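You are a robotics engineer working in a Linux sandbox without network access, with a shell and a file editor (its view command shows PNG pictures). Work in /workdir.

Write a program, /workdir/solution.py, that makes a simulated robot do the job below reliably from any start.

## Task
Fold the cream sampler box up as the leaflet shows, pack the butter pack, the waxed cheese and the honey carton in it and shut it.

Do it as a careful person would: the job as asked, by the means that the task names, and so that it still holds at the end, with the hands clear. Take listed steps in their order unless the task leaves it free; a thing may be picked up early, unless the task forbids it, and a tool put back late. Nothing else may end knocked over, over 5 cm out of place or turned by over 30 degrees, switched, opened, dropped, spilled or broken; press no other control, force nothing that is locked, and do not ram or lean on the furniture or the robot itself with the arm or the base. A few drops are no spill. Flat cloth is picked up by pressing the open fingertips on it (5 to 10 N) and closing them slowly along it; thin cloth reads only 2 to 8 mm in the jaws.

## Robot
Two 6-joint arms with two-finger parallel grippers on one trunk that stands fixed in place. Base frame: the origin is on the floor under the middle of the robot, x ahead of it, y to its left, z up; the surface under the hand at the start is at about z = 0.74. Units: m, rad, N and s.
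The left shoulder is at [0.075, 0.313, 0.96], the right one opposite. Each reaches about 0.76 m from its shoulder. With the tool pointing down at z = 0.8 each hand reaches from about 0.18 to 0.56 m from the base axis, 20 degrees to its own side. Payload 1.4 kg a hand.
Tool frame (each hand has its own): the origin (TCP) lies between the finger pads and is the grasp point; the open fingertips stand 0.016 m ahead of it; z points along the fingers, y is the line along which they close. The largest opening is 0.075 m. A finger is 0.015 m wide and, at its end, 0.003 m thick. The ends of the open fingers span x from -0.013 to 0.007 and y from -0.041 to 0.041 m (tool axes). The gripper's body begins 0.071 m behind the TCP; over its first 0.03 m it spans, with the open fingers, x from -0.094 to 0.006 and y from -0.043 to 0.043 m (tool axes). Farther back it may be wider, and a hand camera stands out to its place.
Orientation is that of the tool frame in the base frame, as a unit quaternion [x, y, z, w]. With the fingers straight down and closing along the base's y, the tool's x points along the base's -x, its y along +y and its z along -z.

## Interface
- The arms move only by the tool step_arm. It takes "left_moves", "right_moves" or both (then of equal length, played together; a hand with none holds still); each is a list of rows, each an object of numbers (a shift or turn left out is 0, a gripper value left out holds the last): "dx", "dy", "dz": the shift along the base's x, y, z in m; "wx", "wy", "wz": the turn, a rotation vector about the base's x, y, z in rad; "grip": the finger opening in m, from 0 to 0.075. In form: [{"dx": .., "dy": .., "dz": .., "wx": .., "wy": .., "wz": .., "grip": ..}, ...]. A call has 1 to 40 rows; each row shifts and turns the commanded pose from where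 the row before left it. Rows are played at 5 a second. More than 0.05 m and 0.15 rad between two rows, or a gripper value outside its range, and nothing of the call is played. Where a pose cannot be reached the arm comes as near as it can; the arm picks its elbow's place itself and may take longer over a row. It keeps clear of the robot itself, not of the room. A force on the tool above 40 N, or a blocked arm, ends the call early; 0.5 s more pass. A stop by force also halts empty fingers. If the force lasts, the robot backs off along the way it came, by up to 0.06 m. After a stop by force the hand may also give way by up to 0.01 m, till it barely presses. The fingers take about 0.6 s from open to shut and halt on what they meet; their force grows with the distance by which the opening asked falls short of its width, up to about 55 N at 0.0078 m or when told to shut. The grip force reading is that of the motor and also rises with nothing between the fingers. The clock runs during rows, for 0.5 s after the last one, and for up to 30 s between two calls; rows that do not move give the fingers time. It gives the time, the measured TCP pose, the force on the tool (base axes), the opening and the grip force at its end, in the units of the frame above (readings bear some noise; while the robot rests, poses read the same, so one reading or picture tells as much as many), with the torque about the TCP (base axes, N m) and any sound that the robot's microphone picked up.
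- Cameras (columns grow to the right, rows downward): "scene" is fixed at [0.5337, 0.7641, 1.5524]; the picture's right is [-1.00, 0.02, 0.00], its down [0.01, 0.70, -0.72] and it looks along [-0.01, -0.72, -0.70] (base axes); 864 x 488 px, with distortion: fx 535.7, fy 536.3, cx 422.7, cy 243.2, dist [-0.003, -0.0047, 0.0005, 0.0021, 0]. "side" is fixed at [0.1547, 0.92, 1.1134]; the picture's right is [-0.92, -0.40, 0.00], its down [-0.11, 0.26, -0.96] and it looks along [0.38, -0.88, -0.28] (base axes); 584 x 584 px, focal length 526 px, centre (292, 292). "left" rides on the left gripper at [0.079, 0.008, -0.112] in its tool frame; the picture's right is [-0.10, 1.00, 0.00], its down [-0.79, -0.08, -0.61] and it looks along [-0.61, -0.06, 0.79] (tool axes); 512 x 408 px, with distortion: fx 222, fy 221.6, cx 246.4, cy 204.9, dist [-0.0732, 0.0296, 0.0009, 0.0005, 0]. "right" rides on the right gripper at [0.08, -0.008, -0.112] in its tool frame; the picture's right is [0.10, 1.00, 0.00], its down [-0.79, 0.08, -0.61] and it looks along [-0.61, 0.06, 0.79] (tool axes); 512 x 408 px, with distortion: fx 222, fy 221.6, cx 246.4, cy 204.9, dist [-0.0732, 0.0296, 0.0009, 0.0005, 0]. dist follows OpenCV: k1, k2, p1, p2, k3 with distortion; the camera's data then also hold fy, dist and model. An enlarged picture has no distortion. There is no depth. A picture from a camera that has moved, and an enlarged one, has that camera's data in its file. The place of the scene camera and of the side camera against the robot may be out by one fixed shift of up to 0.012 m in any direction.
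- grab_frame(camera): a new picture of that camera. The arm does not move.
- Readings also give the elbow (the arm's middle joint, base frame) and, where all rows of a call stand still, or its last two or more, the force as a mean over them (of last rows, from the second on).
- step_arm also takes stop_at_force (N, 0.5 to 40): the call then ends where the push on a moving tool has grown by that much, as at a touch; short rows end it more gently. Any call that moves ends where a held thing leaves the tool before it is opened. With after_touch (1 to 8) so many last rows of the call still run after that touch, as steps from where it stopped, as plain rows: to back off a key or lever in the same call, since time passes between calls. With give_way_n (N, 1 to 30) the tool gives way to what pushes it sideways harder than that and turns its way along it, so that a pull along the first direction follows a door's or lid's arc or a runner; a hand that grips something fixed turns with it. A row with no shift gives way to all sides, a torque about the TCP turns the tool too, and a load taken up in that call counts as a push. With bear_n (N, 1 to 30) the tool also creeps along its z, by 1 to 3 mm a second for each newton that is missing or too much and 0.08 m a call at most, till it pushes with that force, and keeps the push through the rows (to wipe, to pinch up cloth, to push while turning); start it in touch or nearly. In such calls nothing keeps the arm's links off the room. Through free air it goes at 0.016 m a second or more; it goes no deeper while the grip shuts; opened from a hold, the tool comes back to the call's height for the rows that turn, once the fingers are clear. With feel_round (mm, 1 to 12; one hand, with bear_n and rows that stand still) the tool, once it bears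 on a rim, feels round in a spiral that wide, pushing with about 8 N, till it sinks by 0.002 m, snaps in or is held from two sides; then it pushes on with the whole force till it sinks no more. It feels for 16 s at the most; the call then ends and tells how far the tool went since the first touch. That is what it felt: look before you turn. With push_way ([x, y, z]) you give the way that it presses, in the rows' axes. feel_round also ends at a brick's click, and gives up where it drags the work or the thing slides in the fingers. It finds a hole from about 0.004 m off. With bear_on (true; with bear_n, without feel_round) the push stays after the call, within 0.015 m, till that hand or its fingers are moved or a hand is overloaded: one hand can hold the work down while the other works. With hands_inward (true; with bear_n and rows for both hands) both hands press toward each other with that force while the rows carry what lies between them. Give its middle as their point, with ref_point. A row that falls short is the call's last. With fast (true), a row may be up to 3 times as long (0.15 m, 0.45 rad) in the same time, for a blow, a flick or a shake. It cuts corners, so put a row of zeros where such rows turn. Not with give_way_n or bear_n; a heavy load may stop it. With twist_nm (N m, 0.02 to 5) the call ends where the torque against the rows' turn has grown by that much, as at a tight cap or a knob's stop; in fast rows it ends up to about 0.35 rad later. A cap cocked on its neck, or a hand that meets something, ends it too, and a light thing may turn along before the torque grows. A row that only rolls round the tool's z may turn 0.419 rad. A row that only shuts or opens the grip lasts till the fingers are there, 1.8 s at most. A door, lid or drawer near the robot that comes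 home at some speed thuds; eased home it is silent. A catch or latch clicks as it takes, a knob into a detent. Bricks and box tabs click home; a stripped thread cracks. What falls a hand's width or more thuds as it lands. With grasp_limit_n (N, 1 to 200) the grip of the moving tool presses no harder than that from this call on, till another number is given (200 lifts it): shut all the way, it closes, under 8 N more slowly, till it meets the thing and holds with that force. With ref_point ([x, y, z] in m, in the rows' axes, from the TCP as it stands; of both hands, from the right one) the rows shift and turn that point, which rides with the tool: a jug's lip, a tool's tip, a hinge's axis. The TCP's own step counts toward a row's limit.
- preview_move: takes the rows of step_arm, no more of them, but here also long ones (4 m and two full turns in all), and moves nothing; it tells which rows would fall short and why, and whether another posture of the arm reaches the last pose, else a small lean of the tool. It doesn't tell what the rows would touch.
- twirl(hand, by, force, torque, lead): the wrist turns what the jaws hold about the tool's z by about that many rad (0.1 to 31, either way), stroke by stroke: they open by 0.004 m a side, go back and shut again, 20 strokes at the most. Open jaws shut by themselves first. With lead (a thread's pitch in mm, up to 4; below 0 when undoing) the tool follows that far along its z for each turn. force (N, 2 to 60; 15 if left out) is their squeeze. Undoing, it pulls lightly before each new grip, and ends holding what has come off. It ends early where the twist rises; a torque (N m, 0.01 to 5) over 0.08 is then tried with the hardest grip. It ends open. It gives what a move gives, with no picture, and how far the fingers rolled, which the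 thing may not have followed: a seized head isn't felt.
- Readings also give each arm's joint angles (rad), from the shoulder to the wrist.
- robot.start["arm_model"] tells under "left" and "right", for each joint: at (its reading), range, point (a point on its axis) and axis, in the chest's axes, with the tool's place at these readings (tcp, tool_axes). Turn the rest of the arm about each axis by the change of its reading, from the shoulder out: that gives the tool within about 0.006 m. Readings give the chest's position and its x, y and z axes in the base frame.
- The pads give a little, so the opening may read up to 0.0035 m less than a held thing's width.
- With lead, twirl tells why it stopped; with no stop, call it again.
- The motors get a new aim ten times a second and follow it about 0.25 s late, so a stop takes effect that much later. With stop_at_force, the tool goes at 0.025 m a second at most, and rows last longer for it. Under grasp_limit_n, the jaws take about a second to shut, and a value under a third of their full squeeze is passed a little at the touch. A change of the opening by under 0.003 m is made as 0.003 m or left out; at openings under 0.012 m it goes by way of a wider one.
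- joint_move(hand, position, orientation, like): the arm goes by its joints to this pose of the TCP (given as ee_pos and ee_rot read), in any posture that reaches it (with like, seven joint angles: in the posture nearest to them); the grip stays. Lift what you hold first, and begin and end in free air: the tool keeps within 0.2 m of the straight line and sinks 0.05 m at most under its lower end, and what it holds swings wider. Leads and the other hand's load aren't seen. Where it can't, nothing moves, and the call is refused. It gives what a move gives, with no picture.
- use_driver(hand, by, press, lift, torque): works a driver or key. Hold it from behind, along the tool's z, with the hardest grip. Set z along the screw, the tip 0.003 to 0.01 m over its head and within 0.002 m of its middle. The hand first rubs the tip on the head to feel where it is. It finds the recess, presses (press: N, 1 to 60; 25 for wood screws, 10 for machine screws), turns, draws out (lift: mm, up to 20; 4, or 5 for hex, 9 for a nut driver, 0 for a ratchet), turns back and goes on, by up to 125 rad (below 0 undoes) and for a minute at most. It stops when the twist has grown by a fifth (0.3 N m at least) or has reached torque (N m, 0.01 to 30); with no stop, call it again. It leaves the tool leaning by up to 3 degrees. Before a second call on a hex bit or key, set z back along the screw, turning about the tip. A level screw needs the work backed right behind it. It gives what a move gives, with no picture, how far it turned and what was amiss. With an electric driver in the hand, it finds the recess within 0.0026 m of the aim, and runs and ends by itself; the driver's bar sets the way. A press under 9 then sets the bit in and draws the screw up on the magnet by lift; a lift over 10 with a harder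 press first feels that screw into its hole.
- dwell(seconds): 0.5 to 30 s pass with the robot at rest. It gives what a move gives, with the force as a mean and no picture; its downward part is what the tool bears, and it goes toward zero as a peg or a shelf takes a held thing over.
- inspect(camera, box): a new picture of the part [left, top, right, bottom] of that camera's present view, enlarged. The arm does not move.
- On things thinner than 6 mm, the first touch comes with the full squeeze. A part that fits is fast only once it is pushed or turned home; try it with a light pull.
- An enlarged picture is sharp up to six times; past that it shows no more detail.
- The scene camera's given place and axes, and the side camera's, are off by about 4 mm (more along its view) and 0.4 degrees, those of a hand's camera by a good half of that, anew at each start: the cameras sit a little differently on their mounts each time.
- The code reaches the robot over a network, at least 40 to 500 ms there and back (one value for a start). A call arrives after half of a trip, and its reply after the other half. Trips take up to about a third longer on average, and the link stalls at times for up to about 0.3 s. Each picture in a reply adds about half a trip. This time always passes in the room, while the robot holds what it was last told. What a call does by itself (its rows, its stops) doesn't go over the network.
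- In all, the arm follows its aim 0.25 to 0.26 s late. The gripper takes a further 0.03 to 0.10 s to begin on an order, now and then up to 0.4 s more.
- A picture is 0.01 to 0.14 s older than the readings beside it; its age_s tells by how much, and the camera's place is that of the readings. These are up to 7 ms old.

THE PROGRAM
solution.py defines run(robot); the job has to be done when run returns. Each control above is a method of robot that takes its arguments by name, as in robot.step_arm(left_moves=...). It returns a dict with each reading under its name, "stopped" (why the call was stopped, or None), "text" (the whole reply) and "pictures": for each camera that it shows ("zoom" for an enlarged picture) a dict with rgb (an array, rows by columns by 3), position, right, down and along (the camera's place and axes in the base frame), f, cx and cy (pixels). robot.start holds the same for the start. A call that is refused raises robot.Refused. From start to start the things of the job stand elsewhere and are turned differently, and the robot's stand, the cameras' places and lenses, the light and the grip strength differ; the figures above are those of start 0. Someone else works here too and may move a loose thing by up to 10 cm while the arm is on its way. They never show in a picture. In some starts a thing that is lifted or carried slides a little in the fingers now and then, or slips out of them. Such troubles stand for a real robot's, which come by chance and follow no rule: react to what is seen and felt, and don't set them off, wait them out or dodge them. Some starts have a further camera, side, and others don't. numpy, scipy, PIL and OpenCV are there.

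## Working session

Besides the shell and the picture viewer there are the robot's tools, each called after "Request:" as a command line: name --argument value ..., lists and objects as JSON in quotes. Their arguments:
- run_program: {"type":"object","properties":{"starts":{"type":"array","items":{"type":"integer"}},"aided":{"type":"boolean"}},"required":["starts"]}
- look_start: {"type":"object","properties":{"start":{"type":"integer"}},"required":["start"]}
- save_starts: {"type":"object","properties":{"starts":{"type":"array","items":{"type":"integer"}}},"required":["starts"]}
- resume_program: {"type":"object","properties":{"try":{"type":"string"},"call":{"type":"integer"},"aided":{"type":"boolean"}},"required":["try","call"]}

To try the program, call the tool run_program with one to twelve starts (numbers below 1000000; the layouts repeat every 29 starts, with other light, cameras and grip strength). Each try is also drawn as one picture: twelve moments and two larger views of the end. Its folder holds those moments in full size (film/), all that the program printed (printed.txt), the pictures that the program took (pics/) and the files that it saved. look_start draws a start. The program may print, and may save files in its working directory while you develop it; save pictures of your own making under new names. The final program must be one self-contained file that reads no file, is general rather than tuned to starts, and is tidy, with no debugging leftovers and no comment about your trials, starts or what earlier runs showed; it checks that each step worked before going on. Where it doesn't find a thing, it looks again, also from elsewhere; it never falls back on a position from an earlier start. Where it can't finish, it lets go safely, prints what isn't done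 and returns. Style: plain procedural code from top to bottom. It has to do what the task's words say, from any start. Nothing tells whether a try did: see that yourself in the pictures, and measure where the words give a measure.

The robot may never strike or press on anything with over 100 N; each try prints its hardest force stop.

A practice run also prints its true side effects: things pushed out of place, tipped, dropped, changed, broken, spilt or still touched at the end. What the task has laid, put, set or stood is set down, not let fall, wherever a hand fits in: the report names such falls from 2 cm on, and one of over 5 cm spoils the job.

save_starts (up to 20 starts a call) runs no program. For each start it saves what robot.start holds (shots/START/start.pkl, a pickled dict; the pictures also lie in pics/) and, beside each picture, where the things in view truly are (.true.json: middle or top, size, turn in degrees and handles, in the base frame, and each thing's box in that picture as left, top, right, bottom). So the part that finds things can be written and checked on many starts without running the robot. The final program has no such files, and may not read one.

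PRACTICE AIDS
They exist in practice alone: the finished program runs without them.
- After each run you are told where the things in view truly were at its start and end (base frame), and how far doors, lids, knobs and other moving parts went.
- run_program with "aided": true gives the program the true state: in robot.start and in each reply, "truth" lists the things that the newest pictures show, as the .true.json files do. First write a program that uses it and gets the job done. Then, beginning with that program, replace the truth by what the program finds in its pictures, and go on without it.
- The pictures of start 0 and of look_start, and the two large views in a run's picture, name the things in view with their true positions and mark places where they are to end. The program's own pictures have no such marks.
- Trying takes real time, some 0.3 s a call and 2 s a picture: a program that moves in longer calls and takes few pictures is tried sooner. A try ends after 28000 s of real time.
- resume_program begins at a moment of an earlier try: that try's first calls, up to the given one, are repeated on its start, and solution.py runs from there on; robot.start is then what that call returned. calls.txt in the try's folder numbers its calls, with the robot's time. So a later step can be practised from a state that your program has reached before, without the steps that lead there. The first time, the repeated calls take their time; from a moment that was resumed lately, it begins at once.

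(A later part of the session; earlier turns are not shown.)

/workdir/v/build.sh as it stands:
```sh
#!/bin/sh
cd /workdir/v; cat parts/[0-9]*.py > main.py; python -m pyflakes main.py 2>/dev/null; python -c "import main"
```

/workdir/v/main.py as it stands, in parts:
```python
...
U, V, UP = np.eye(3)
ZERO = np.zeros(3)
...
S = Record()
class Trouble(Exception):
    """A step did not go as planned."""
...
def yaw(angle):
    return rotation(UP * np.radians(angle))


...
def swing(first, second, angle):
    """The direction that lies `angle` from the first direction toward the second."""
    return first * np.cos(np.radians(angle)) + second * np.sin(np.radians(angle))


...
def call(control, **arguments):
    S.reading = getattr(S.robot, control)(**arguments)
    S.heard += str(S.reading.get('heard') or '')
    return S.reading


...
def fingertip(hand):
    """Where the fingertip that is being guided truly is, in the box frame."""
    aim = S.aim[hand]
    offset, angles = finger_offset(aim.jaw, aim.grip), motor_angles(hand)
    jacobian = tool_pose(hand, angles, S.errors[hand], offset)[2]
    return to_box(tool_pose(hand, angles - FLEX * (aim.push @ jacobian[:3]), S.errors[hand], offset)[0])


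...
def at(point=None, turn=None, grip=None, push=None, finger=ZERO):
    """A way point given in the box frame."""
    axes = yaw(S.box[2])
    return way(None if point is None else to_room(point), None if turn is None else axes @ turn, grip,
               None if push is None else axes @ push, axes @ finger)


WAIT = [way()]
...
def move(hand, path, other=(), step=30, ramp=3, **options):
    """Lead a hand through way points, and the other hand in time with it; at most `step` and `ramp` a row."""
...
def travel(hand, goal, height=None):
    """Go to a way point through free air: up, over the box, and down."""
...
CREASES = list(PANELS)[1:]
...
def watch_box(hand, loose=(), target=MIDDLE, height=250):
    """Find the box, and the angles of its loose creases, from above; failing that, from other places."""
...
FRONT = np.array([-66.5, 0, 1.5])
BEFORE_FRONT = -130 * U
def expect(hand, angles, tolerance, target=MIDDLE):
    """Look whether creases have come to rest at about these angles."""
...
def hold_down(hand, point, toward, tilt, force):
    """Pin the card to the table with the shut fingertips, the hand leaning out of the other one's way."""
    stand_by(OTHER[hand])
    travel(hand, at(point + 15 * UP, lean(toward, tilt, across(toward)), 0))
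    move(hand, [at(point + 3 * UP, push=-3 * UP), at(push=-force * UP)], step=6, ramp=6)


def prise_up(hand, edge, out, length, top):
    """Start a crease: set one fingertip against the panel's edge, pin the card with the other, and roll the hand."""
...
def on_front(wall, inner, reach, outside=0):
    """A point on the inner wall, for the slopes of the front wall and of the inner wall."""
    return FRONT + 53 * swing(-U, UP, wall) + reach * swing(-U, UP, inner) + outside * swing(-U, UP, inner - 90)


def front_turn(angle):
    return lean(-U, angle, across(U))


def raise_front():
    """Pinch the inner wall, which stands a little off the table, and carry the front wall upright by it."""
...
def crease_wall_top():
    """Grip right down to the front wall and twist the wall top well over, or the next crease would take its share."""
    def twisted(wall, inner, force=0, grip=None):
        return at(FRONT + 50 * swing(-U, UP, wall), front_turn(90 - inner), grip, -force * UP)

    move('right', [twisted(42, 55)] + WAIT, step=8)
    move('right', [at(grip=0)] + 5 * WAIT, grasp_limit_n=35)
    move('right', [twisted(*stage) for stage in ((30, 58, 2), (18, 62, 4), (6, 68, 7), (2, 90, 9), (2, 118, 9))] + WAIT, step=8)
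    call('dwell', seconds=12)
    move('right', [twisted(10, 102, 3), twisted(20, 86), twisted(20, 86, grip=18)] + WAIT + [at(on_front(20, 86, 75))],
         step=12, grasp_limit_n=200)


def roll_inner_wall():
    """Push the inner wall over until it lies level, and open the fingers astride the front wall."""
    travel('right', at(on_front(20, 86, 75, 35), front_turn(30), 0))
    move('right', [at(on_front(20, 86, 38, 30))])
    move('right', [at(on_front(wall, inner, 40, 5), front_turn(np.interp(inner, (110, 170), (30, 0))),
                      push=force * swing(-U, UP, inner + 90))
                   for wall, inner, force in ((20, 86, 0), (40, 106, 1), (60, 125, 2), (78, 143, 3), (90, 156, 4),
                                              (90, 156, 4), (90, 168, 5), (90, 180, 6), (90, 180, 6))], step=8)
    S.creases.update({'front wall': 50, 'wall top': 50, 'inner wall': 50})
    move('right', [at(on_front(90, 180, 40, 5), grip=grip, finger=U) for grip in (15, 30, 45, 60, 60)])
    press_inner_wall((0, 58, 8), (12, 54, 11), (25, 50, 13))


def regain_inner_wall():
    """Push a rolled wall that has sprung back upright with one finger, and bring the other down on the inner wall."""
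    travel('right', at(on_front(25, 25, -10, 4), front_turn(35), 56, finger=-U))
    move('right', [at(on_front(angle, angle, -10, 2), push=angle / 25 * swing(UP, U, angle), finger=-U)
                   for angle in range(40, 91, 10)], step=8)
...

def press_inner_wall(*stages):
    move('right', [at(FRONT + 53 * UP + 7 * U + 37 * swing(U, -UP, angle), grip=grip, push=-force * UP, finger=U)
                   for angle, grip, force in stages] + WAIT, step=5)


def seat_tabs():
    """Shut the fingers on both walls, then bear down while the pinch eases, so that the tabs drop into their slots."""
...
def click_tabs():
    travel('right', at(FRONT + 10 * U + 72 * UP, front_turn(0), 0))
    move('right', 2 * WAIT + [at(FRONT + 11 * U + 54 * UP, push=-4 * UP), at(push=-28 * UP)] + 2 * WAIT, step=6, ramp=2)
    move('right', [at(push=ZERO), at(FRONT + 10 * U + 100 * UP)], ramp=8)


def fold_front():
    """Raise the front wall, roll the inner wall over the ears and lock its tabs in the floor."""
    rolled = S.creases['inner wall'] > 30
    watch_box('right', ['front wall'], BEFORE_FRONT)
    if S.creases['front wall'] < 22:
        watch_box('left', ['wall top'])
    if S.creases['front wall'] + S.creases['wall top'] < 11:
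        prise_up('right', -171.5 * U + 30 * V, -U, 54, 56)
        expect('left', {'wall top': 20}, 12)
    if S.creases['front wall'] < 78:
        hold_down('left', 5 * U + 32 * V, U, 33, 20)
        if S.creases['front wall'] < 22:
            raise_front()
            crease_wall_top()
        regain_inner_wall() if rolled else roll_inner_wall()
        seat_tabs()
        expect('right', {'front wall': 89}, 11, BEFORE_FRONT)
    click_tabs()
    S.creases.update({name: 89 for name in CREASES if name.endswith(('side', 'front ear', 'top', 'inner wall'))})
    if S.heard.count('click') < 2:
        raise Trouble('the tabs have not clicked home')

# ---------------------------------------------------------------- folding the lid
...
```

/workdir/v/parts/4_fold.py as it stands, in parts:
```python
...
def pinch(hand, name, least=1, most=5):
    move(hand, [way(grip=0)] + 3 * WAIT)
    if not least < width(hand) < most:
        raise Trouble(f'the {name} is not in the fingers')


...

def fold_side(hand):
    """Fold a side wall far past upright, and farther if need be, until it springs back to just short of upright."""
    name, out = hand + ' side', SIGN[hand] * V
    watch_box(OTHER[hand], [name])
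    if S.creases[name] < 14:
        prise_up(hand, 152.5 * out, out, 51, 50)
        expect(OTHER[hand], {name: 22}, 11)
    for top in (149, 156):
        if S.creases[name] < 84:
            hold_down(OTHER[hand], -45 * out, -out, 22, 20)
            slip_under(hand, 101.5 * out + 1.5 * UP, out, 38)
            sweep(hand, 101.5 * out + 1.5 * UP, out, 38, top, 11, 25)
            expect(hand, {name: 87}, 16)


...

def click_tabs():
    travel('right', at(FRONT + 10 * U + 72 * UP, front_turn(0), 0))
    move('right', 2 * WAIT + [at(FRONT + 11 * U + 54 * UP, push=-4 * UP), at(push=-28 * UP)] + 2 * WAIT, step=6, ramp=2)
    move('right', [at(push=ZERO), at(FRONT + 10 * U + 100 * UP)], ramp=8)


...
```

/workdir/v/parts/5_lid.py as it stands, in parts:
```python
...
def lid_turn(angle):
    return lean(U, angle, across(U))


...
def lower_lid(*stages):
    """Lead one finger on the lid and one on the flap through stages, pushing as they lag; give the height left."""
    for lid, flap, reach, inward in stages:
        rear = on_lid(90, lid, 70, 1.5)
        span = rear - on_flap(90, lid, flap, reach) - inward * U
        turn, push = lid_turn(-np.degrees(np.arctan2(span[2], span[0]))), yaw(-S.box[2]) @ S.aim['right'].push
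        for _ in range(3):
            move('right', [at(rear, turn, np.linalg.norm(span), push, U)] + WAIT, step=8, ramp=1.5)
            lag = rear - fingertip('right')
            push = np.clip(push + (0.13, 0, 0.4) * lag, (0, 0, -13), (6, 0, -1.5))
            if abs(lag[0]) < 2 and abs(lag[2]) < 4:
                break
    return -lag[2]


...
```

```bash
cd /workdir
cp v/main.py v/snap/main_089.py
python - <<'E'
import re
p='v/parts/4_fold.py'; s=open(p).read()
a=s.index('def roll_inner_wall'); b=s.index('def press_inner_wall')
s=s[:a]+'''def roll_inner_wall():
    """Push the front wall upright with one finger, and roll the hand so that the other bears the inner wall down."""
    start, force = S.creases['front wall'], 1
    travel('right', at(on_front(start, start, 25, 8), front_turn(45), 68, finger=-U))
    move('right', [at(on_front(start, start, -10, 4), finger=-U)], step=8)
    for angle in [angle for angle in (25, 40, 55, 70, 80, 90, 90) if angle > start]:
        point, inward = on_front(angle, angle, -10, 2), swing(UP, U, angle)
        move('right', [at(point, push=force * inward, finger=-U)] + WAIT, step=7)
        force = np.clip(force + 0.15 * (point - fingertip('right')) @ inward + 0.5 * (angle < 90), 0, 8)
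    move('right', [at(point, grip=54, finger=-U)])
    S.creases['inner wall'] = 50
    for lean_by, grip, down in ((30, 50, 1), (20, 48, 4), (12, 47, 7), (3, 46, 10)):
        move('right', [at(point, front_turn(lean_by), grip, (force - down / 3) * U - down * UP, -U)] + WAIT, step=6)
    press_inner_wall((25, 46, 13))


'''+s[b:]
s=s.replace("""    call('dwell', seconds=12)
""","""    call('dwell', seconds=12)
    S.creases.update({'front wall': 12, 'wall top': 64})
""")
a=s.index('def fold_front():')
s=s[:a]+'''def fold_front():
    """Raise the front wall, roll the inner wall over the ears and lock its tabs in the floor."""
    watch_box('right', ['front wall'], BEFORE_FRONT)
    fresh = S.creases['wall top'] < 50 and S.creases['front wall'] < 22
    if fresh:
        watch_box('left', ['wall top'])
    if fresh and S.creases['front wall'] + S.creases['wall top'] < 11:
        prise_up('right', -171.5 * U + 30 * V, -U, 54, 56)
        expect('left', {'wall top': 20}, 14)
    if S.creases['front wall'] < 78:
        hold_down('left', 5 * U + 32 * V, U, 33, 20)
        if fresh:
            raise_front()
            crease_wall_top()
        roll_inner_wall()
        seat_tabs()
        expect('right', {'front wall': 89}, 11, BEFORE_FRONT)
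    click_tabs()
    S.creases.update({name: 89 for name in CREASES if name.endswith(('side', 'front ear', 'top', 'inner wall'))})
    if S.heard.count('click') < 2:
        raise Trouble('the tabs have not clicked home')
'''
open(p,'w').write(s)
E
sh v/build.sh
```

```text
(no output)
```

Request:
resume_program --try "087_start8" --call 320 --aided true

```text
start 8: the program ran to its end; ended at 704 s after 50 calls; force stops 0; side effects: sampler is still touched; sampler roll is still touched; picture: runs/090_start8/film.png
truly, at the start (base frame, m): cream sampler box middle [0.524, -0.144, 0.741], turned 155.0 degrees; butter pack middle [0.513, 0.126, 0.756], turned -111.0 degrees; cream sampler box inside top [0.524, -0.146, 0.743], turned 155.0 degrees; waxed cheese middle [0.416, 0.193, 0.756], turned 99.0 degrees; honey carton middle [0.545, -0.493, 0.756], turned -52.0 degrees; cream sampler box right lid wing middle [0.342, -0.26, 0.741], turned to 0.0 degrees (shut 90.0, open 0.0); cream sampler box right back ear middle [0.37, -0.173, 0.741], turned to 0.0 degrees (shut 90.0, open 0.0); cream sampler box lid middle [0.448, -0.306, 0.741], turned to -0.0 degrees (shut 90.0, open 0.0); cream sampler box lid flap middle [0.414, -0.381, 0.741], turned to 0.0 degrees (shut 90.0, open 0.0); cream sampler box back wall middle [0.485, -0.228, 0.741], turned to -0.0 degrees (shut 90.0, open 0.0); cream sampler box right front ear middle [0.448, -0.006, 0.741], turned to -0.0 degrees (shut 90.0, open 0.0); cream sampler box right side middle [0.409, -0.09, 0.741], turned to 0.0 degrees (shut 90.0, open 0.0); cream sampler box left lid wing middle [0.552, -0.358, 0.741], turned to 0.0 degrees (shut 90.0, open 0.0); cream sampler box left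 back ear middle [0.601, -0.281, 0.741], turned to 0.0 degrees (shut 90.0, open 0.0); cream sampler box front wall middle [0.563, -0.06, 0.741], turned to -0.0 degrees (shut 90.0, open 0.0); cream sampler box left side middle [0.64, -0.198, 0.741], turned to 0.0 degrees (shut 90.0, open 0.0)
truly, at the end (base frame, m): cream sampler box middle [0.348, -0.044, 0.741], turned -2.0 degrees; butter pack middle [0.35, 0.423, 0.756], turned 179.0 degrees; cream sampler box inside top [0.348, -0.043, 0.743], turned -2.0 degrees; waxed cheese middle [0.467, 0.423, 0.756], turned 102.0 degrees; honey carton middle [0.545, -0.493, 0.756], turned -52.0 degrees; cream sampler box wall top middle [0.345, -0.114, 0.792], turned to 96.7 degrees (shut 90.0, open 0.0); cream sampler box inner wall middle [0.346, -0.086, 0.792], turned to 1.2 degrees (shut 90.0, open 0.0); cream sampler box front wall middle [0.345, -0.114, 0.767], turned to 82.3 degrees (shut 90.0, open 0.0); cream sampler box left back ear middle [0.277, 0.02, 0.767], turned to 94.2 degrees (shut 90.0, open 0.0); cream sampler box left side middle [0.246, -0.04, 0.767], turned to 89.7 degrees (shut 90.0, open 0.0); cream sampler box left front ear middle [0.273, -0.105, 0.767], turned to 89.3 degrees (shut 90.0, open 0.0); cream sampler box back wall middle [0.351, 0.048, 0.741], turned to 0.1 degrees (shut 90.0, open 0.0); cream sampler box right front ear middle [0.417, -0.111, 0.767], turned to 89.1 degrees (shut 90.0, open 0.0); cream sampler box right back ear middle [0.423, 0.013, 0.767], turned to 94.7 degrees (shut 90.0, open 0.0); cream sampler box right side middle [0.449, -0.049, 0.767], turned to 89.7 degrees (shut 90.0, open 0.0); cream sampler box lid middle [0.355, 0.135, 0.742], turned to -0.1 degrees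 (shut 90.0, open 0.0)
truly, parts that move: cream sampler box right lid wing turns from 90 (shut) to 0 (open) degrees: 0 at the start, 0 to 0.2 on the way, 0.2 at the end; cream sampler box right back ear turns from 90 (shut) to 0 (open) degrees: 0 at the start, 0 to 95 on the way, 94.7 at the end; cream sampler box lid turns from 90 (shut) to 0 (open) degrees: -0 at the start, -0.1 to 0.3 on the way, -0.1 at the end; cream sampler box lid flap turns from 90 (shut) to 0 (open) degrees: 0 at the start, 0 to 0.3 on the way, 0.3 at the end; cream sampler box back wall turns from 90 (shut) to 0 (open) degrees: -0 at the start, -0.4 to 0.1 on the way, 0.1 at the end; cream sampler box right front ear turns from 90 (shut) to 0 (open) degrees: -0 at the start, -0 to 98.5 on the way, 89.1 at the end; cream sampler box right side turns from 90 (shut) to 0 (open) degrees: 0 at the start, 0 to 90.1 on the way, 89.7 at the end; cream sampler box left lid wing turns from 90 (shut) to 0 (open) degrees: 0 at the start, 0 to 0.2 on the way, 0.2 at the end
```

```bash
cd /workdir; python v/sh.py - ; python v/sh.py - t prise_up roll_inner_wall press_inner_wall seat_tabs click_tabs pinch
```

```text
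# 090_start8
  323 box r ok 0.98/211 [352.3 -54.1 448.5] err [-1.5 -0.7  0.4] fw=-1/1 Ls=73/80
  327 box l ok 1.00/207 [353.3 -54.4 448.1] err [-0.4 -1.1  0. ] wt=5/0 Ls=73/80
  338 box l ok 1.00/209 [354.9 -45.  447.8] err [-1.8 -0.7 -0.3] wt=16/12 Ls=73/80
  370 !! the rolled wall is not in the fingers
== 11 the front wall FAILED n=370 t=704 cpu=1 [348. -44.  88.] Rbe=95 Rfe=89 Rs=90 Lbe=94 fw=82 Ls=90 wt=97 Lfe=89 
# 090_start8
329 prise_up:1004 R[-181.3 27.9 13.2] e[0.8 2.1 -1.2] F[-0.1 -1.5 0.9] w74.9 box [1.1 -0.4] 0
330 prise_up:1005 R[-163.9 29.2 -1.6] e[-5.6 0.8 1.6] F[0.3 -2.3 -0.3] w74.9 box [9.1 -2.1] 0
331 prise_up:1008 R[-91.3 26. 2.1] e[2.4 3.2 0.9] F[5.6 0.3 23.2] w74.4 box [9.1 -2.1] 0
332 prise_up:1009 R[-95.9 26.6 1.6] e[6.9 2.6 1.4] F[-0.2 -1.2 23.3] w72.2 box [8.1 -2.2] 0
333 prise_up:1016 R[-94.2 31.3 3.8] e[5.3 -2.1 -0.8] F[-0.8 -2.9 13.8] w57.1 box [10.2 -3.1] 0 wt=12
334 prise_up:1017 R[-104.7 27.8 60.8] e[0.7 1.4 2.2] F[0.2 0.7 -1.9] w74.9 box [10.2 -3.1] 0
344 pinch:988 R[-134.9 1. 22.9] e[-4.4 -1. -1.6] F[0. -0.5 -0.4] w2.2 box [0.8 -1.8] 0
352 roll_inner_wall:1154 R[-144.6 2. 12.1] e[0.2 -2. -2.2] F[0.4 3.4 1.6] w67.9 box [-0.2 -1.8] 0
353 roll_inner_wall:1155 R[-112.5 -0.6 7.7] e[3.1 0.6 -1.1] F[-2.5 3.1 2.7] w67.9 box [-0.2 -1.8] 0
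354 roll_inner_wall:1158 R[-109.8 -0.3 16.7] e[3.5 0.3 1.2] F[-2.5 -0.4 -1.2] w68.2 box [-0.2 -1.8] 0 fw=22
355 roll_inner_wall:1158 R[-103.3 0.1 28.5] e[2.6 -0.1 -0.9] F[-2.8 0.8 0.9] w68.2 box [-0.2 -1.8] 0 fw=38
356 roll_inner_wall:1158 R[-94.7 0.5 37.] e[1.9 -0.5 -1.5] F[-5. -0.5 0.5] w68.2 box [-0.2 -1.8] 0 Rfe=81 fw=52
357 roll_inner_wall:1158 R[-82. 0.9 44.8] e[-1.1 -0.9 -3.6] F[-5.3 -0.2 1.1] w68.2 box [0.8 -1.8] 0 Rfe=85 Rs=81 fw=69 Lfe=83
358 roll_inner_wall:1158 R[-73.9 0.7 47.4] e[-2.1 -0.7 -3.9] F[-4.9 -0.3 2.7] w67.9 box [0.8 -1.8] 0 Rfe=87 fw=79 Ls=76 wt=62 Lfe=90
359 roll_inner_wall:1158 R[-65.8 0.7 48.8] e[-2.7 -0.7 -4.3] F[-3. 0.9 2.1] w67.9 box [0.8 -1.8] 0 Rfe=96 fw=88 wt=58 Lfe=101
360 roll_inner_wall:1158 R[-65.4 0.6 48.9] e[-3.1 -0.6 -4.4] F[-2.9 -0.1 2.2] w67.9 box [0.8 -1.8] 0
361 roll_inner_wall:1160 R[-62.1 0.2 52.] e[-6.4 -0.2 -7.5] F[-1.5 0.6 3.5] w54.0 box [0.8 -1.8] 0 Rfe=98 fw=89 Lfe=104
362 roll_inner_wall:1163 R[-60.9 0.4 52.2] e[-7.6 -0.4 -7.7] F[-3. 0.6 3.6] w50.9 box [0.8 -1.8] 0
363 roll_inner_wall:1163 R[-62.3 -0.6 52.] e[-6.2 0.6 -7.5] F[-3. 1.2 7.5] w47.8 box [0.8 -1.8] 0 Rs=83 Ls=80 wt=68
364 roll_inner_wall:1163 R[-64. -1.1 52.1] e[-4.5 1.1 -7.6] F[-1.2 0.4 10.8] w47.8 box [0.8 -1.8] 0 Rfe=94 Rs=86 fw=85 Ls=83 wt=77 iw=4
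365 roll_inner_wall:1163 R[-72. -1.4 50.8] e[3.5 1.4 -6.3] F[-1.4 0.5 12.2] w45.1 box [0.8 -1.8] 0 Rfe=89 Rs=90 fw=76 Ls=90 wt=96 Lfe=89
366 press_inner_wall:1168 R[-26.7 -2.2 52.9] e[0.7 2.2 -14.] F[0.5 -2.2 21.6] w45.1 box [0.8 -1.8] 0 iw=6
367 press_inner_wall:1168 R[-40.3 -1.2 51.2] e[2. 1.2 -27.] F[-0.4 -1.3 26.8] w33.1 box [0.8 -1.8] 0 iw=8
368 press_inner_wall:1168 R[-51.7 -0.6 50.9] e[1.8 0.6 -32.1] F[-1.9 -0.6 26.8] w18.7 box [0.8 -1.8] 0 iw=5
369 seat_tabs:1176 R[-65.5 -0.3 50.7] e[3. 0.3 -33.2] F[-2.1 -1.3 22.2] w0.0 box [0.8 -1.8] 0 fw=82 iw=1
370 pinch:988 R[-65.5 -0.4 50.7] e[3. 0.4 -33.2] F[-2.6 -0.4 23.3] w0.0 box [0.8 -1.8] 0
```

```bash
cd /workdir
python - <<'E'
p='v/parts/4_fold.py'; s=open(p).read()
a=s.index('def roll_inner_wall'); b=s.index('def click_tabs')
s=s[:a]+'''def on_inner_wall(droop):
    return FRONT + 53 * UP + 7 * U + 37 * swing(U, -UP, droop)


def roll_inner_wall():
    """Push the front wall upright with one finger, and roll the hand so that the other bears the inner wall down."""
    start = S.creases['front wall']
    travel('right', at(on_front(start, start, 25, 8), front_turn(45), 72, finger=-U))
    move('right', [at(on_front(start, start, -20, 3), finger=-U)], step=8)
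    for angle in np.linspace(start, 91, 6)[1:]:
        outer = on_front(angle, angle, -20, 2)
        bear(outer, front_turn(45), 72, -U, (0, 0, -2), (7, 0, 3))
    for droop in (-35, -18, -3, 12, 26, 40):
        span = on_inner_wall(droop) - outer
        turn = front_turn(max(np.degrees(np.arctan2(span[2], span[0])), 0))
        bear(on_inner_wall(droop), turn, np.linalg.norm(span), U, (2, 0, -16), (7, 0, -1))


def seat_tabs():
    """Shut the fingers on both walls, then bear down while the pinch eases, so that the tabs drop into their slots."""
    move('right', [at(on_inner_wall(droop), grip=grip, push=2 * U - force * UP, finger=U)
                   for droop, grip, force in ((55, 31, 12), (65, 25, 10), (75, 18, 8))] + WAIT, step=5)
    move('right', [at(FRONT + 4 * U + 16 * UP, grip=0, push=-5 * UP)])
    pinch('right', 'rolled wall', 5, 12)
    move('right', [at(push=-18 * UP)] + 2 * WAIT)
    for force in (30, 20, 14, 9, 5, 3):
        move('right', 4 * WAIT, grasp_limit_n=force)
    move('right', [at(grip=30, push=ZERO)] + 2 * WAIT + [at(FRONT + 4 * U + 100 * UP)], ramp=8, grasp_limit_n=200)
    S.creases.update({'wall top': 70, 'inner wall': 90})


'''+s[b:]
s=s.replace('''def fold_side(hand):''','''def bear(point, turn, grip, finger, least, most):
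    """Lead a finger of the right hand to a point against a load, pushing the harder the more it lags; give the lag."""
    push = yaw(-S.box[2]) @ S.aim['right'].push
    for _ in range(3):
        move('right', [at(point, turn, grip, push, finger)] + WAIT, step=8, ramp=1.5)
        lag = point - fingertip('right')
        push = np.clip(push + (0.13, 0, 0.4) * lag, least, most)
        if abs(lag[0]) < 2 and abs(lag[2]) < 4:
            break
    return lag


def fold_side(hand):''')
open(p,'w').write(s)
p='v/parts/5_lid.py'; s=open(p).read()
a=s.index('        turn, push = lid_turn(-np.deg'); b=s.index('    return -lag[2]')
s=s[:a]+'''        turn = lid_turn(-np.degrees(np.arctan2(span[2], span[0])))
        lag = bear(rear, turn, np.linalg.norm(span), U, (0, 0, -13), (6, 0, -1.5))
'''+s[b:]
s=s.replace('through stages, pushing as they lag; give the height left.','through stages; give the height that is left.')
open(p,'w').write(s)
E
sh v/build.sh
```

```text
(no output)
```

Request:
resume_program --try "087_start8" --call 320 --aided true

```text
start 8: the program ran to its end; ended at 720 s after 63 calls; force stops 0; side effects: sampler is still touched; sampler front is still touched; sampler roll is still touched; sampler inner is still touched; picture: runs/091_start8/film.png
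truly, at the start (base frame, m): cream sampler box middle [0.524, -0.144, 0.741], turned 155.0 degrees; butter pack middle [0.513, 0.126, 0.756], turned -111.0 degrees; cream sampler box inside top [0.524, -0.146, 0.743], turned 155.0 degrees; waxed cheese middle [0.416, 0.193, 0.756], turned 99.0 degrees; honey carton middle [0.545, -0.493, 0.756], turned -52.0 degrees; cream sampler box right lid wing middle [0.342, -0.26, 0.741], turned to 0.0 degrees (shut 90.0, open 0.0); cream sampler box right back ear middle [0.37, -0.173, 0.741], turned to 0.0 degrees (shut 90.0, open 0.0); cream sampler box lid middle [0.448, -0.306, 0.741], turned to -0.0 degrees (shut 90.0, open 0.0); cream sampler box lid flap middle [0.414, -0.381, 0.741], turned to 0.0 degrees (shut 90.0, open 0.0); cream sampler box back wall middle [0.485, -0.228, 0.741], turned to -0.0 degrees (shut 90.0, open 0.0); cream sampler box right front ear middle [0.448, -0.006, 0.741], turned to -0.0 degrees (shut 90.0, open 0.0); cream sampler box right side middle [0.409, -0.09, 0.741], turned to 0.0 degrees (shut 90.0, open 0.0); cream sampler box left lid wing middle [0.552, -0.358, 0.741], turned to 0.0 degrees (shut 90.0, open 0.0); cream sampler box left back ear middle [0.601, -0.281, 0.741], turned to 0.0 degrees (shut 90.0, open 0.0); cream sampler box front wall middle [0.563, -0.06, 0.741], turned to -0.0 degrees (shut 90.0, open 0.0); cream sampler box left side middle [0.64, -0.198, 0.741], turned to 0.0 degrees (shut 90.0, open 0.0)
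truly, at the end (base frame, m): cream sampler box middle [0.349, -0.041, 0.741], turned -1.0 degrees; butter pack middle [0.35, 0.423, 0.756], turned 179.0 degrees; cream sampler box inside top [0.349, -0.039, 0.743], turned -1.0 degrees; waxed cheese middle [0.467, 0.423, 0.756], turned 102.0 degrees; honey carton middle [0.545, -0.493, 0.756], turned -52.0 degrees; cream sampler box inner wall middle [0.348, -0.09, 0.792], turned to 116.4 degrees (shut 90.0, open 0.0); cream sampler box wall top middle [0.348, -0.113, 0.796], turned to -3.7 degrees (shut 90.0, open 0.0); cream sampler box front wall middle [0.348, -0.11, 0.767], turned to 84.2 degrees (shut 90.0, open 0.0); cream sampler box left back ear middle [0.278, 0.021, 0.766], turned to 94.2 degrees (shut 90.0, open 0.0); cream sampler box left side middle [0.248, -0.04, 0.767], turned to 92.0 degrees (shut 90.0, open 0.0); cream sampler box left front ear middle [0.275, -0.091, 0.766], turned to 113.9 degrees (shut 90.0, open 0.0); cream sampler box right front ear middle [0.422, -0.105, 0.768], turned to 89.0 degrees (shut 90.0, open 0.0); cream sampler box back wall middle [0.35, 0.052, 0.741], turned to 0.2 degrees (shut 90.0, open 0.0); cream sampler box right side middle [0.452, -0.042, 0.767], turned to 87.6 degrees (shut 90.0, open 0.0); cream sampler box right back ear middle [0.424, 0.019, 0.768], turned to 94.7 degrees (shut 90.0, open 0.0); cream sampler box lid middle [0.351, 0.139, 0.742], turned to -0.1 degrees (shut 90.0, open 0.0)
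truly, parts that move: cream sampler box right lid wing turns from 90 (shut) to 0 (open) degrees: 0 at the start, 0 to 0.2 on the way, 0.2 at the end; cream sampler box right back ear turns from 90 (shut) to 0 (open) degrees: 0 at the start, 0 to 95 on the way, 94.7 at the end; cream sampler box lid turns from 90 (shut) to 0 (open) degrees: -0 at the start, -0.1 to 0.3 on the way, -0.1 at the end; cream sampler box lid flap turns from 90 (shut) to 0 (open) degrees: 0 at the start, 0 to 0.3 on the way, 0.3 at the end; cream sampler box back wall turns from 90 (shut) to 0 (open) degrees: -0 at the start, -0.4 to 2.7 on the way, 0.2 at the end; cream sampler box right front ear turns from 90 (shut) to 0 (open) degrees: -0 at the start, -0 to 109.3 on the way, 89 at the end; cream sampler box right side turns from 90 (shut) to 0 (open) degrees: 0 at the start, 0 to 91 on the way, 87.6 at the end; cream sampler box left lid wing turns from 90 (shut) to 0 (open) degrees: 0 at the start, 0 to 0.2 on the way, 0.2 at the end
```

```bash
cd /workdir; python v/sh.py - ; python v/sh.py - t bear roll_inner_wall seat_tabs click_tabs pinch
```

```text
# 091_start8
  323 box r ok 0.98/211 [352.3 -54.1 448.5] err [-1.5 -0.7  0.4] fw=-1/1 Ls=73/80
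  327 box l ok 1.00/208 [353.3 -54.4 448.1] err [-0.4 -1.1  0. ] wt=5/0 Ls=73/80
  338 box l ok 0.99/207 [354.2 -45.3 447.7] err [-1.5 -1.  -0.4] wt=18/13 Ls=73/80
  383 !! the rolled wall is not in the fingers
== 11 the front wall FAILED n=383 t=720 cpu=1 [349. -41.  89.] Rbe=95 Rfe=89 Rs=88 Lbe=94 fw=84 Ls=92 wt=-4 iw=116 Lfe=114 
# 091_start8
344 pinch:988 R[-135.3 0. 22.7] e[-4. -0. -1.4] F[0.9 -1.7 -0.6] w2.2 box [1.1 -1.5] 0
352 roll_inner_wall:1170 R[-145.1 1.1 12.2] e[0.7 -1.1 -2.3] F[0.9 2.2 1.7] w71.8 box [0.1 -1.5] 0
353 roll_inner_wall:1171 R[-112.4 -0.6 3.8] e[13. 0.6 1.6] F[-4.8 -1. 1.3] w72.0 box [0.1 -1.5] 0 fw=7
354 bear:1048 R[-111.3 -0.5 9.] e[14.7 0.5 6.1] F[-5.1 -0. -0.1] w72.0 box [0.1 -1.5] 0 fw=14
355 bear:1048 R[-110.4 -0.2 12.9] e[13.8 0.2 2.2] F[-8.4 -0.4 0.5] w72.2 box [1.1 -1.5] 0 fw=18
356 bear:1048 R[-109.4 0.4 15.2] e[12.7 -0.4 -0.1] F[-9.9 -0.8 1.2] w72.2 box [1.1 -1.5] 0 fw=22
357 bear:1048 R[-104.9 0.5 24.5] e[13.1 -0.5 -1.7] F[-10.2 0.7 2.8] w72.2 box [1.1 -1.5] 0 fw=33
358 bear:1048 R[-99.8 0.5 30.6] e[8. -0.5 -7.8] F[-12.5 1.4 7.5] w72.0 box [1.1 -1.5] 0 fw=42
359 bear:1048 R[-99.5 0.3 31.1] e[7.7 -0.3 -8.3] F[-11.7 0. 7.9] w72.0 box [1.1 -1.5] 0
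360 bear:1048 R[-80.7 -0.3 36.7] e[-4.4 0.3 -7.8] F[-4. 0. 1.6] w72.0 box [1.1 -1.5] 0 Rfe=84 Rs=81 fw=66 Lfe=82
361 bear:1048 R[-79.9 -0.4 32.] e[-5.2 0.4 -3.1] F[-3.8 -0.2 0.7] w72.0 box [1.1 -1.5] 0 fw=64
362 bear:1048 R[-80.2 -0.2 30.] e[-4.8 0.2 -1.1] F[-3.3 -0.3 0.2] w72.0 box [1.1 -1.5] 0 fw=62
363 bear:1048 R[-76.8 0.2 30.5] e[-0. -0.2 2.4] F[-4.5 1.1 0.5] w72.0 box [1.1 -1.5] 0 fw=67 Ls=76
364 bear:1048 R[-68.8 0.3 32.1] e[0.9 -0.3 2.4] F[-5.3 -0.2 1.] w72.0 box [1.1 -1.5] 0 Rfe=87 fw=80 wt=62 Lfe=92
365 bear:1048 R[-39.7 0. 66.1] e[10.5 -0. 9.6] F[-8.4 -1.1 3.9] w57.6 box [2.1 -1.5] 0 Rfe=81 fw=56 Ls=77 wt=89 iw=6 Lfe=85
366 bear:1048 R[-39.2 0.4 66.1] e[10. -0.4 9.6] F[-10.1 -0.8 3.3] w57.8 box [2.1 -1.5] 0
367 bear:1048 R[-39.2 0.5 66.1] e[10. -0.5 9.6] F[-9.4 -1. 2.4] w57.8 box [2.1 -1.5] 0
368 bear:1048 R[-34. 1. 57.9] e[9.7 -1. 8.1] F[-10.5 -0.4 2.1] w55.7 box [2.1 -1.5] 0 Rfe=92 Rs=84 fw=59 Ls=81 wt=94 iw=9 Lfe=98
369 bear:1048 R[-33.9 1.1 57.9] e[9.6 -1.1 8.1] F[-8.9 -0.7 1.1] w55.7 box [2.1 -1.5] 0
370 bear:1048 R[-33.9 1.1 57.9] e[9.6 -1.1 8.1] F[-9.2 0.5 0.5] w55.7 box [2.1 -1.5] 0
371 bear:1048 R[-28.3 1.1 52.] e[5.8 -1.1 4.4] F[-7.2 -0.5 -0.4] w55.0 box [2.1 -1.5] 0 Rfe=100 Rs=86 fw=66 Ls=85 Lfe=108
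372 bear:1048 R[-28.2 1.2 51.9] e[5.7 -1.2 4.5] F[-7.9 -0.5 -1.5] w55.0 box [2.1 -1.5] 0
373 bear:1048 R[-28.2 1.2 51.9] e[5.7 -1.2 4.5] F[-7.6 -0. 0.2] w55.0 box [2.1 -1.5] 0
374 bear:1048 R[-23.2 1.5 45.5] e[-0.1 -1.5 1.3] F[-6.9 0.6 -0.1] w55.0 box [2.1 -1.5] 0 Rfe=109 Rs=90 fw=74 Ls=89 Lfe=120
375 bear:1048 R[-18.8 -0.2 46.2] e[-7.5 0.2 -7.9] F[-8.9 1.2 1.1] w54.7 box [4.1 -3.4] 1 tilt3 bw=3 fw=78 Ls=92 wt=90 iw=16 Lfe=125
376 bear:1048 R[-17.8 -1.1 46.3] e[-8.4 1.1 -8.] F[-9.3 0.7 2.8] w54.7 box [4.1 -3.4] 1 tilt2 Rfe=102 wt=87 iw=18
377 bear:1048 R[-17.8 -2.2 44.7] e[-8.5 2.2 -6.4] F[-8.7 2.6 4.9] w54.2 box [4.1 -3.4] 1 tilt2 Rfe=89 wt=77 iw=30
378 bear:1048 R[-20.1 -2.3 38.3] e[-11. 2.3 -7.5] F[-7.6 0.4 8.7] w46.8 box [4.1 -3.4] 1 bw=0 fw=87 wt=-6 iw=115 Lfe=122
379 bear:1048 R[-20. -3.2 38.4] e[-11.2 3.2 -7.7] F[-5.4 1. 11.] w46.6 box [4.1 -3.4] 1
380 bear:1048 R[-19.8 -4.1 38.8] e[-11.3 4.1 -8.1] F[-3.1 -1.4 14.4] w46.6 box [4.1 -3.4] 1 Lfe=119
381 seat_tabs:1183 R[-32.2 -4.7 37.] e[-17.8 4.7 -18.3] F[-1.1 -1.9 16.6] w46.3 box [4.1 -3.4] 1 Rs=88 iw=116 Lfe=117
382 seat_tabs:1185 R[-43. -6. 36.1] e[-19.5 6. -18.6] F[2.1 -1.5 14.] w46.3 box [4.1 -3.4] 1 fw=85 Lfe=115
383 pinch:988 R[-43.2 -5.8 36.1] e[-19.3 5.8 -18.6] F[0.8 -2.3 11.8] w46.3 box [4.1 -3.4] 1 wt=-4
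```

```bash
cd /workdir
python - <<'E'
p='v/parts/4_fold.py'; s=open(p).read()
a=s.index("    start = S.creases['front wall']\n    travel('right', at(on_front(start, start, 25"); b=s.index('def seat_tabs')
s=s[:a]+'''    start = S.creases['front wall']
    travel('right', at(on_front(start, start, 25, 8), front_turn(55), 68, finger=-U))
    move('right', [at(on_front(start, start, -9, 5), finger=-U)], step=8)
    for angle in np.linspace(start, 90, 6)[1:]:
        bear(on_front(angle, angle, -10, 2), front_turn(55), 68, -U, (0, 0, -2), (5, 0, 1))
    bear(on_front(90, 90, -10, 2), front_turn(55), 49, -U, (0, 0, -2), (5, 0, 1))
    for droop in (-35, -18, -3, 12, 26, 40):
        span = on_inner_wall(droop) - on_front(90, 90, np.interp(droop, (-35, 0), (-10, -20)), 2)
        turn = front_turn(max(np.degrees(np.arctan2(span[2], span[0])), 0))
        bear(on_inner_wall(droop), turn, np.linalg.norm(span), U, (0, 0, -16), (5, 0, -1))


'''+s[b:]
open(p,'w').write(s)
E
sh v/build.sh
```

```text
(no output)
```

Request:
resume_program --try "087_start8" --call 320 --aided true

```text
start 8: the program ran to its end; ended at 729 s after 69 calls; force stops 0; side effects: sampler is still touched; sampler roll is still touched; picture: runs/092_start8/film.png
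truly, at the start (base frame, m): cream sampler box middle [0.524, -0.144, 0.741], turned 155.0 degrees; butter pack middle [0.513, 0.126, 0.756], turned -111.0 degrees; cream sampler box inside top [0.524, -0.146, 0.743], turned 155.0 degrees; waxed cheese middle [0.416, 0.193, 0.756], turned 99.0 degrees; honey carton middle [0.545, -0.493, 0.756], turned -52.0 degrees; cream sampler box right lid wing middle [0.342, -0.26, 0.741], turned to 0.0 degrees (shut 90.0, open 0.0); cream sampler box right back ear middle [0.37, -0.173, 0.741], turned to 0.0 degrees (shut 90.0, open 0.0); cream sampler box lid middle [0.448, -0.306, 0.741], turned to -0.0 degrees (shut 90.0, open 0.0); cream sampler box lid flap middle [0.414, -0.381, 0.741], turned to 0.0 degrees (shut 90.0, open 0.0); cream sampler box back wall middle [0.485, -0.228, 0.741], turned to -0.0 degrees (shut 90.0, open 0.0); cream sampler box right front ear middle [0.448, -0.006, 0.741], turned to -0.0 degrees (shut 90.0, open 0.0); cream sampler box right side middle [0.409, -0.09, 0.741], turned to 0.0 degrees (shut 90.0, open 0.0); cream sampler box left lid wing middle [0.552, -0.358, 0.741], turned to 0.0 degrees (shut 90.0, open 0.0); cream sampler box left back ear middle [0.601, -0.281, 0.741], turned to 0.0 degrees (shut 90.0, open 0.0); cream sampler box front wall middle [0.563, -0.06, 0.741], turned to -0.0 degrees (shut 90.0, open 0.0); cream sampler box left side middle [0.64, -0.198, 0.741], turned to 0.0 degrees (shut 90.0, open 0.0)
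truly, at the end (base frame, m): cream sampler box middle [0.347, -0.044, 0.741], turned -2.0 degrees; butter pack middle [0.35, 0.423, 0.756], turned 179.0 degrees; cream sampler box inside top [0.347, -0.042, 0.743], turned -2.0 degrees; waxed cheese middle [0.467, 0.423, 0.756], turned 102.0 degrees; honey carton middle [0.545, -0.493, 0.756], turned -52.0 degrees; cream sampler box wall top middle [0.345, -0.092, 0.789], turned to 89.2 degrees (shut 90.0, open 0.0); cream sampler box inner wall middle [0.346, -0.065, 0.781], turned to -0.1 degrees (shut 90.0, open 0.0); cream sampler box front wall middle [0.345, -0.103, 0.766], turned to 107.1 degrees (shut 90.0, open 0.0); cream sampler box left back ear middle [0.264, 0.02, 0.776], turned to 94.2 degrees (shut 90.0, open 0.0); cream sampler box left side middle [0.235, -0.04, 0.765], turned to 66.0 degrees (shut 90.0, open 0.0); cream sampler box back wall middle [0.351, 0.048, 0.741], turned to 0.1 degrees (shut 90.0, open 0.0); cream sampler box left front ear middle [0.242, -0.075, 0.768], turned to 163.2 degrees (shut 90.0, open 0.0); cream sampler box right front ear middle [0.45, -0.083, 0.768], turned to 163.4 degrees (shut 90.0, open 0.0); cream sampler box right back ear middle [0.435, 0.013, 0.776], turned to 95.3 degrees (shut 90.0, open 0.0); cream sampler box right side middle [0.459, -0.049, 0.765], turned to 66.3 degrees (shut 90.0, open 0.0); cream sampler box lid middle [0.354, 0.135, 0.742], turned to -0.1 degrees (shut 90.0, open 0.0)
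truly, parts that move: cream sampler box right lid wing turns from 90 (shut) to 0 (open) degrees: 0 at the start, 0 to 0.2 on the way, 0.2 at the end; cream sampler box right back ear turns from 90 (shut) to 0 (open) degrees: 0 at the start, 0 to 96.6 on the way, 95.3 at the end; cream sampler box lid turns from 90 (shut) to 0 (open) degrees: -0 at the start, -0.1 to 0.3 on the way, -0.1 at the end; cream sampler box lid flap turns from 90 (shut) to 0 (open) degrees: 0 at the start, 0 to 0.3 on the way, 0.3 at the end; cream sampler box back wall turns from 90 (shut) to 0 (open) degrees: -0 at the start, -0.4 to 0.1 on the way, 0.1 at the end; cream sampler box right front ear turns from 90 (shut) to 0 (open) degrees: -0 at the start, -0 to 164.3 on the way, 163.4 at the end; cream sampler box right side turns from 90 (shut) to 0 (open) degrees: 0 at the start, 0 to 90.8 on the way, 66.3 at the end; cream sampler box left lid wing turns from 90 (shut) to 0 (open) degrees: 0 at the start, 0 to 0.2 on the way, 0.2 at the end
```

```bash
cd /workdir; python v/sh.py - ; python v/sh.py - t bear roll_inner_wall seat_tabs click_tabs pinch
```

```text
# 092_start8
  323 box r ok 0.98/211 [352.  -53.9 448.6] err [-1.8 -0.6  0.5] fw=-1/1 Ls=73/80
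  327 box l ok 1.00/209 [352.9 -54.5 448.1] err [-0.9 -1.2  0.1] wt=5/0 Ls=73/80
  338 box l ok 0.98/207 [354.8 -45.5 447.8] err [-0.9 -0.2 -0.3] wt=17/12 Ls=73/80
  389 !! the rolled wall is not in the fingers
== 11 the front wall FAILED n=389 t=728 cpu=1 [347. -44.  88.] Rbe=95 Rfe=163 Rs=66 Lbe=94 fw=107 Ls=66 wt=89 Lfe=163 
# 092_start8
344 pinch:988 R[-134.8 0.2 22.9] e[-4.5 -0.2 -1.6] F[0.1 0.4 0.] w2.2 box [0.2 -0.9] 0
352 roll_inner_wall:1170 R[-144.3 0.2 11.1] e[-0.2 -0.2 -1.2] F[-0.2 1.1 0.8] w67.9 box [0.2 -0.9] 0
353 roll_inner_wall:1171 R[-112.6 1.7 5.] e[2.1 -1.7 0.7] F[-0.7 -1.5 -2.2] w67.9 box [0.2 -0.9] 0
354 bear:1048 R[-107.2 0.8 17.2] e[1.7 -0.8 2.4] F[-1.4 -0.1 -0.5] w68.2 box [0.2 -0.9] 0 fw=25
355 bear:1048 R[-102.5 1.1 25.5] e[3.3 -1.1 4.] F[-1.6 -1.6 -0.9] w68.2 box [0.2 -0.9] 0 fw=36
356 bear:1048 R[-101.2 1.1 27.] e[2. -1.1 2.5] F[-1.5 0.4 -0.8] w68.2 box [0.2 -0.9] 0 fw=39
357 bear:1048 R[-101.2 1.1 27.] e[2. -1.1 2.5] F[-1.8 -0.9 -2.6] w68.2 box [0.2 -0.9] 0
358 bear:1048 R[-93.9 1.5 34.6] e[3.5 -1.5 2.6] F[-2.4 -0.6 -1.5] w68.2 box [0.2 -0.9] 0 fw=51
359 bear:1048 R[-92.7 1.6 35.6] e[2.2 -1.6 1.6] F[-2.4 -0.2 -2.2] w68.2 box [0.2 -0.9] 0 Rfe=81 fw=53
360 bear:1048 R[-92.7 1.6 35.6] e[2.2 -1.6 1.7] F[-2.1 0.2 -1.2] w68.2 box [0.2 -0.9] 0
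361 bear:1048 R[-83.7 1.4 40.3] e[3.7 -1.4 2.] F[-4.1 -0.3 -1.1] w68.2 box [0.2 -0.9] 0 Rfe=84 Rs=81 fw=65 Lfe=82
362 bear:1048 R[-82.9 1.5 40.8] e[2.9 -1.5 1.6] F[-3.7 -1. -0.9] w68.2 box [0.2 -0.9] 0
363 bear:1048 R[-82.6 1.5 40.9] e[2.6 -1.5 1.5] F[-3.1 1.1 -1.4] w68.2 box [0.2 -0.9] 0 fw=67
364 bear:1048 R[-71.5 1.8 44.2] e[3. -1.8 0.3] F[-3.3 -0.4 -0.7] w68.2 box [0.2 -0.9] 0 Rfe=88 fw=81 Ls=76 wt=61 Lfe=92
365 bear:1048 R[-70.2 1.9 44.5] e[1.7 -1.9 -0.] F[-3.9 -1.3 -1.2] w68.4 box [0.2 -0.9] 0 Rfe=90 Lfe=94
366 bear:1048 R[-66.2 1.8 51.] e[-2.3 -1.8 -6.5] F[-1.4 0.7 2.3] w49.2 box [0.2 -0.9] 0 Rfe=94 fw=86 wt=58 Lfe=99
367 bear:1048 R[-66.7 1.2 51.] e[-1.8 -1.2 -6.5] F[-2.1 1.2 4.7] w49.2 box [0.2 -0.9] 0
368 bear:1048 R[-66.7 1.2 51.1] e[-1.8 -1.2 -6.6] F[-2.3 0.8 5.9] w49.0 box [0.2 -0.9] 0
369 bear:1048 R[-27.8 1.1 82.9] e[-1.3 -1.1 -7.2] F[-4. 0.2 4.7] w49.2 box [0.2 -0.9] 0
370 bear:1048 R[-29.3 -0.5 80.4] e[0.1 0.5 -4.7] F[-3.3 -0.6 7.7] w49.0 box [0.2 -0.9] 0 Lfe=97
371 bear:1048 R[-29.3 -0.8 80.7] e[0.1 0.8 -5.] F[-3.1 -0.7 11.] w49.0 box [0.2 -0.9] 0 Rfe=92
372 bear:1048 R[-23.5 -0.5 76.4] e[-0.8 0.5 -10.4] F[-3.7 -0. 11.8] w51.6 box [0.2 -0.9] 0 Rfe=94 Ls=78 wt=62 Lfe=99
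373 bear:1048 R[-23.9 -1. 76.3] e[-0.4 1. -10.4] F[-3.7 0.3 17.] w51.4 box [0.2 -0.9] 0 wt=64
374 bear:1048 R[-49.5 -1.7 56.1] e[25.2 1.7 9.9] F[-7. 0. 17.6] w51.6 box [0.2 -0.9] 0 Rfe=88 Rs=91 fw=46 Ls=90 wt=107 iw=8 Lfe=89
375 bear:1048 R[-47.2 -1.5 55.1] e[24.7 1.5 1.3] F[-8.4 -1.4 22.1] w51.8 box [0.2 -0.9] 0 Rfe=112 fw=48 wt=105 iw=10 Lfe=112
376 bear:1048 R[-46.2 -0.4 55.2] e[23.6 0.4 1.3] F[-10.7 -2.3 20.4] w51.6 box [0.2 -0.9] 0 Rfe=118 Lfe=118
377 bear:1048 R[-45.9 -0.3 55.] e[23.3 0.3 1.4] F[-11.3 0.1 20.] w51.6 box [0.2 -0.9] 0
378 bear:1048 R[-40.8 0.2 52.3] e[17.5 -0.2 -5.5] F[-9.2 -0.9 19.8] w49.4 box [1.2 -0.9] 0 Rfe=164 fw=57 Ls=89 wt=103 Lfe=161
379 bear:1048 R[-40.8 -0. 52.4] e[17.5 0. -5.6] F[-8.5 0.6 22.8] w49.4 box [1.2 -0.9] 0
380 bear:1048 R[-40.8 -0. 52.4] e[17.5 0. -5.6] F[-7.9 -0.7 21.8] w49.4 box [1.2 -0.9] 0 Rfe=163 Rs=89
381 bear:1048 R[-64.4 2. 17.1] e[38.1 -2. 21.2] F[-9.1 -2.8 7.7] w43.0 box [1.2 -0.9] 0 Rfe=130 Rs=79 fw=23 Ls=73 wt=155 Lfe=126
382 bear:1048 R[-61.1 3.1 22.7] e[34.8 -3.1 15.6] F[-9.2 -1.4 3.5] w43.2 box [1.2 -0.9] 0 Rfe=138 fw=31 Ls=71 wt=148 iw=8 Lfe=131
383 bear:1048 R[-39.5 3.5 46.2] e[13.2 -3.5 -7.9] F[-6. -0.6 7.6] w43.0 box [1.2 -0.9] 0 Rfe=158 fw=66 Ls=67 wt=111 iw=5 Lfe=147
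384 bear:1048 R[-20.6 2.6 50.4] e[-10.5 -2.6 -19.7] F[-3.5 1.9 7.4] w37.2 box [1.2 -0.9] 0 Rfe=163 fw=95 wt=83 iw=2 Lfe=154
385 bear:1048 R[-18. 1. 51.5] e[-13.2 -1. -20.7] F[-0.8 -1.1 18.9] w37.2 box [1.2 -0.9] 0 fw=98 wt=80
386 bear:1048 R[-18.2 -0.9 52.4] e[-13. 0.9 -21.7] F[1.1 0. 24.7] w37.2 box [1.2 -0.9] 0
387 seat_tabs:1183 R[-37.5 0.1 50.] e[-12.5 -0.1 -31.2] F[-0.6 0.9 23.2] w18.2 box [1.2 -0.9] 0 Rs=77 wt=82 Lfe=158
388 seat_tabs:1185 R[-47.8 -1.9 48.7] e[-14.7 1.9 -31.2] F[1.7 -0. 17.7] w0.0 box [1.2 -0.9] 0 Rs=68 fw=106 wt=89 iw=-0 Lfe=164
389 pinch:988 R[-47. -1.7 48.4] e[-15.5 1.7 -30.9] F[0.3 0.4 18.6] w0.0 box [1.2 -0.9] 0 Rs=66
```

```bash
cd /workdir
python - <<'E'
p='v/parts/4_fold.py'; s=open(p).read()
a=s.index("    for angle in np.linspace(start, 90, 6)[1:]:"); b=s.index('def seat_tabs')
s=s[:a]+'''    for angle in np.linspace(start, 93, 6)[1:]:
        outer = on_front(angle, angle, np.interp(angle, (55, 90), (-10, -15)))
        bear(outer, front_turn(55), 68, -U, (0, 0, -2), (5, 0, 1))
    move('right', [at(outer, grip=grip, finger=-U) for grip in np.linspace(68, 50, 6)])
    for droop in range(-35, 36, 10):
        span = on_inner_wall(droop) - on_front(90, 90, np.interp(droop, (-35, -5), (-15, -24)))
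        turn = front_turn(np.degrees(np.arctan2(span[2], span[0])))
        lag = bear(on_inner_wall(droop), turn, np.linalg.norm(span), U, (0, 0, -20), (5, 0, -1))
        if np.linalg.norm(lag) > 13:
            raise Trouble('the inner wall does not go down')


'''+s[b:]
s=s.replace("""    move('right', [at(on_inner_wall(droop), grip=grip, push=2 * U - force * UP, finger=U)
                   for droop, grip, force in ((55, 31, 12), (65, 25, 10), (75, 18, 8))] + WAIT, step=5)""","""    move('right', [at(on_inner_wall(droop), front_turn(0), grip, 2 * U - force * UP, U)
                   for droop, grip, force in ((45, 35, 13), (55, 30, 12), (65, 24, 10), (75, 18, 8))] + WAIT, step=5)""")
open(p,'w').write(s)
E
sh v/build.sh
```

```text
(no output)
```

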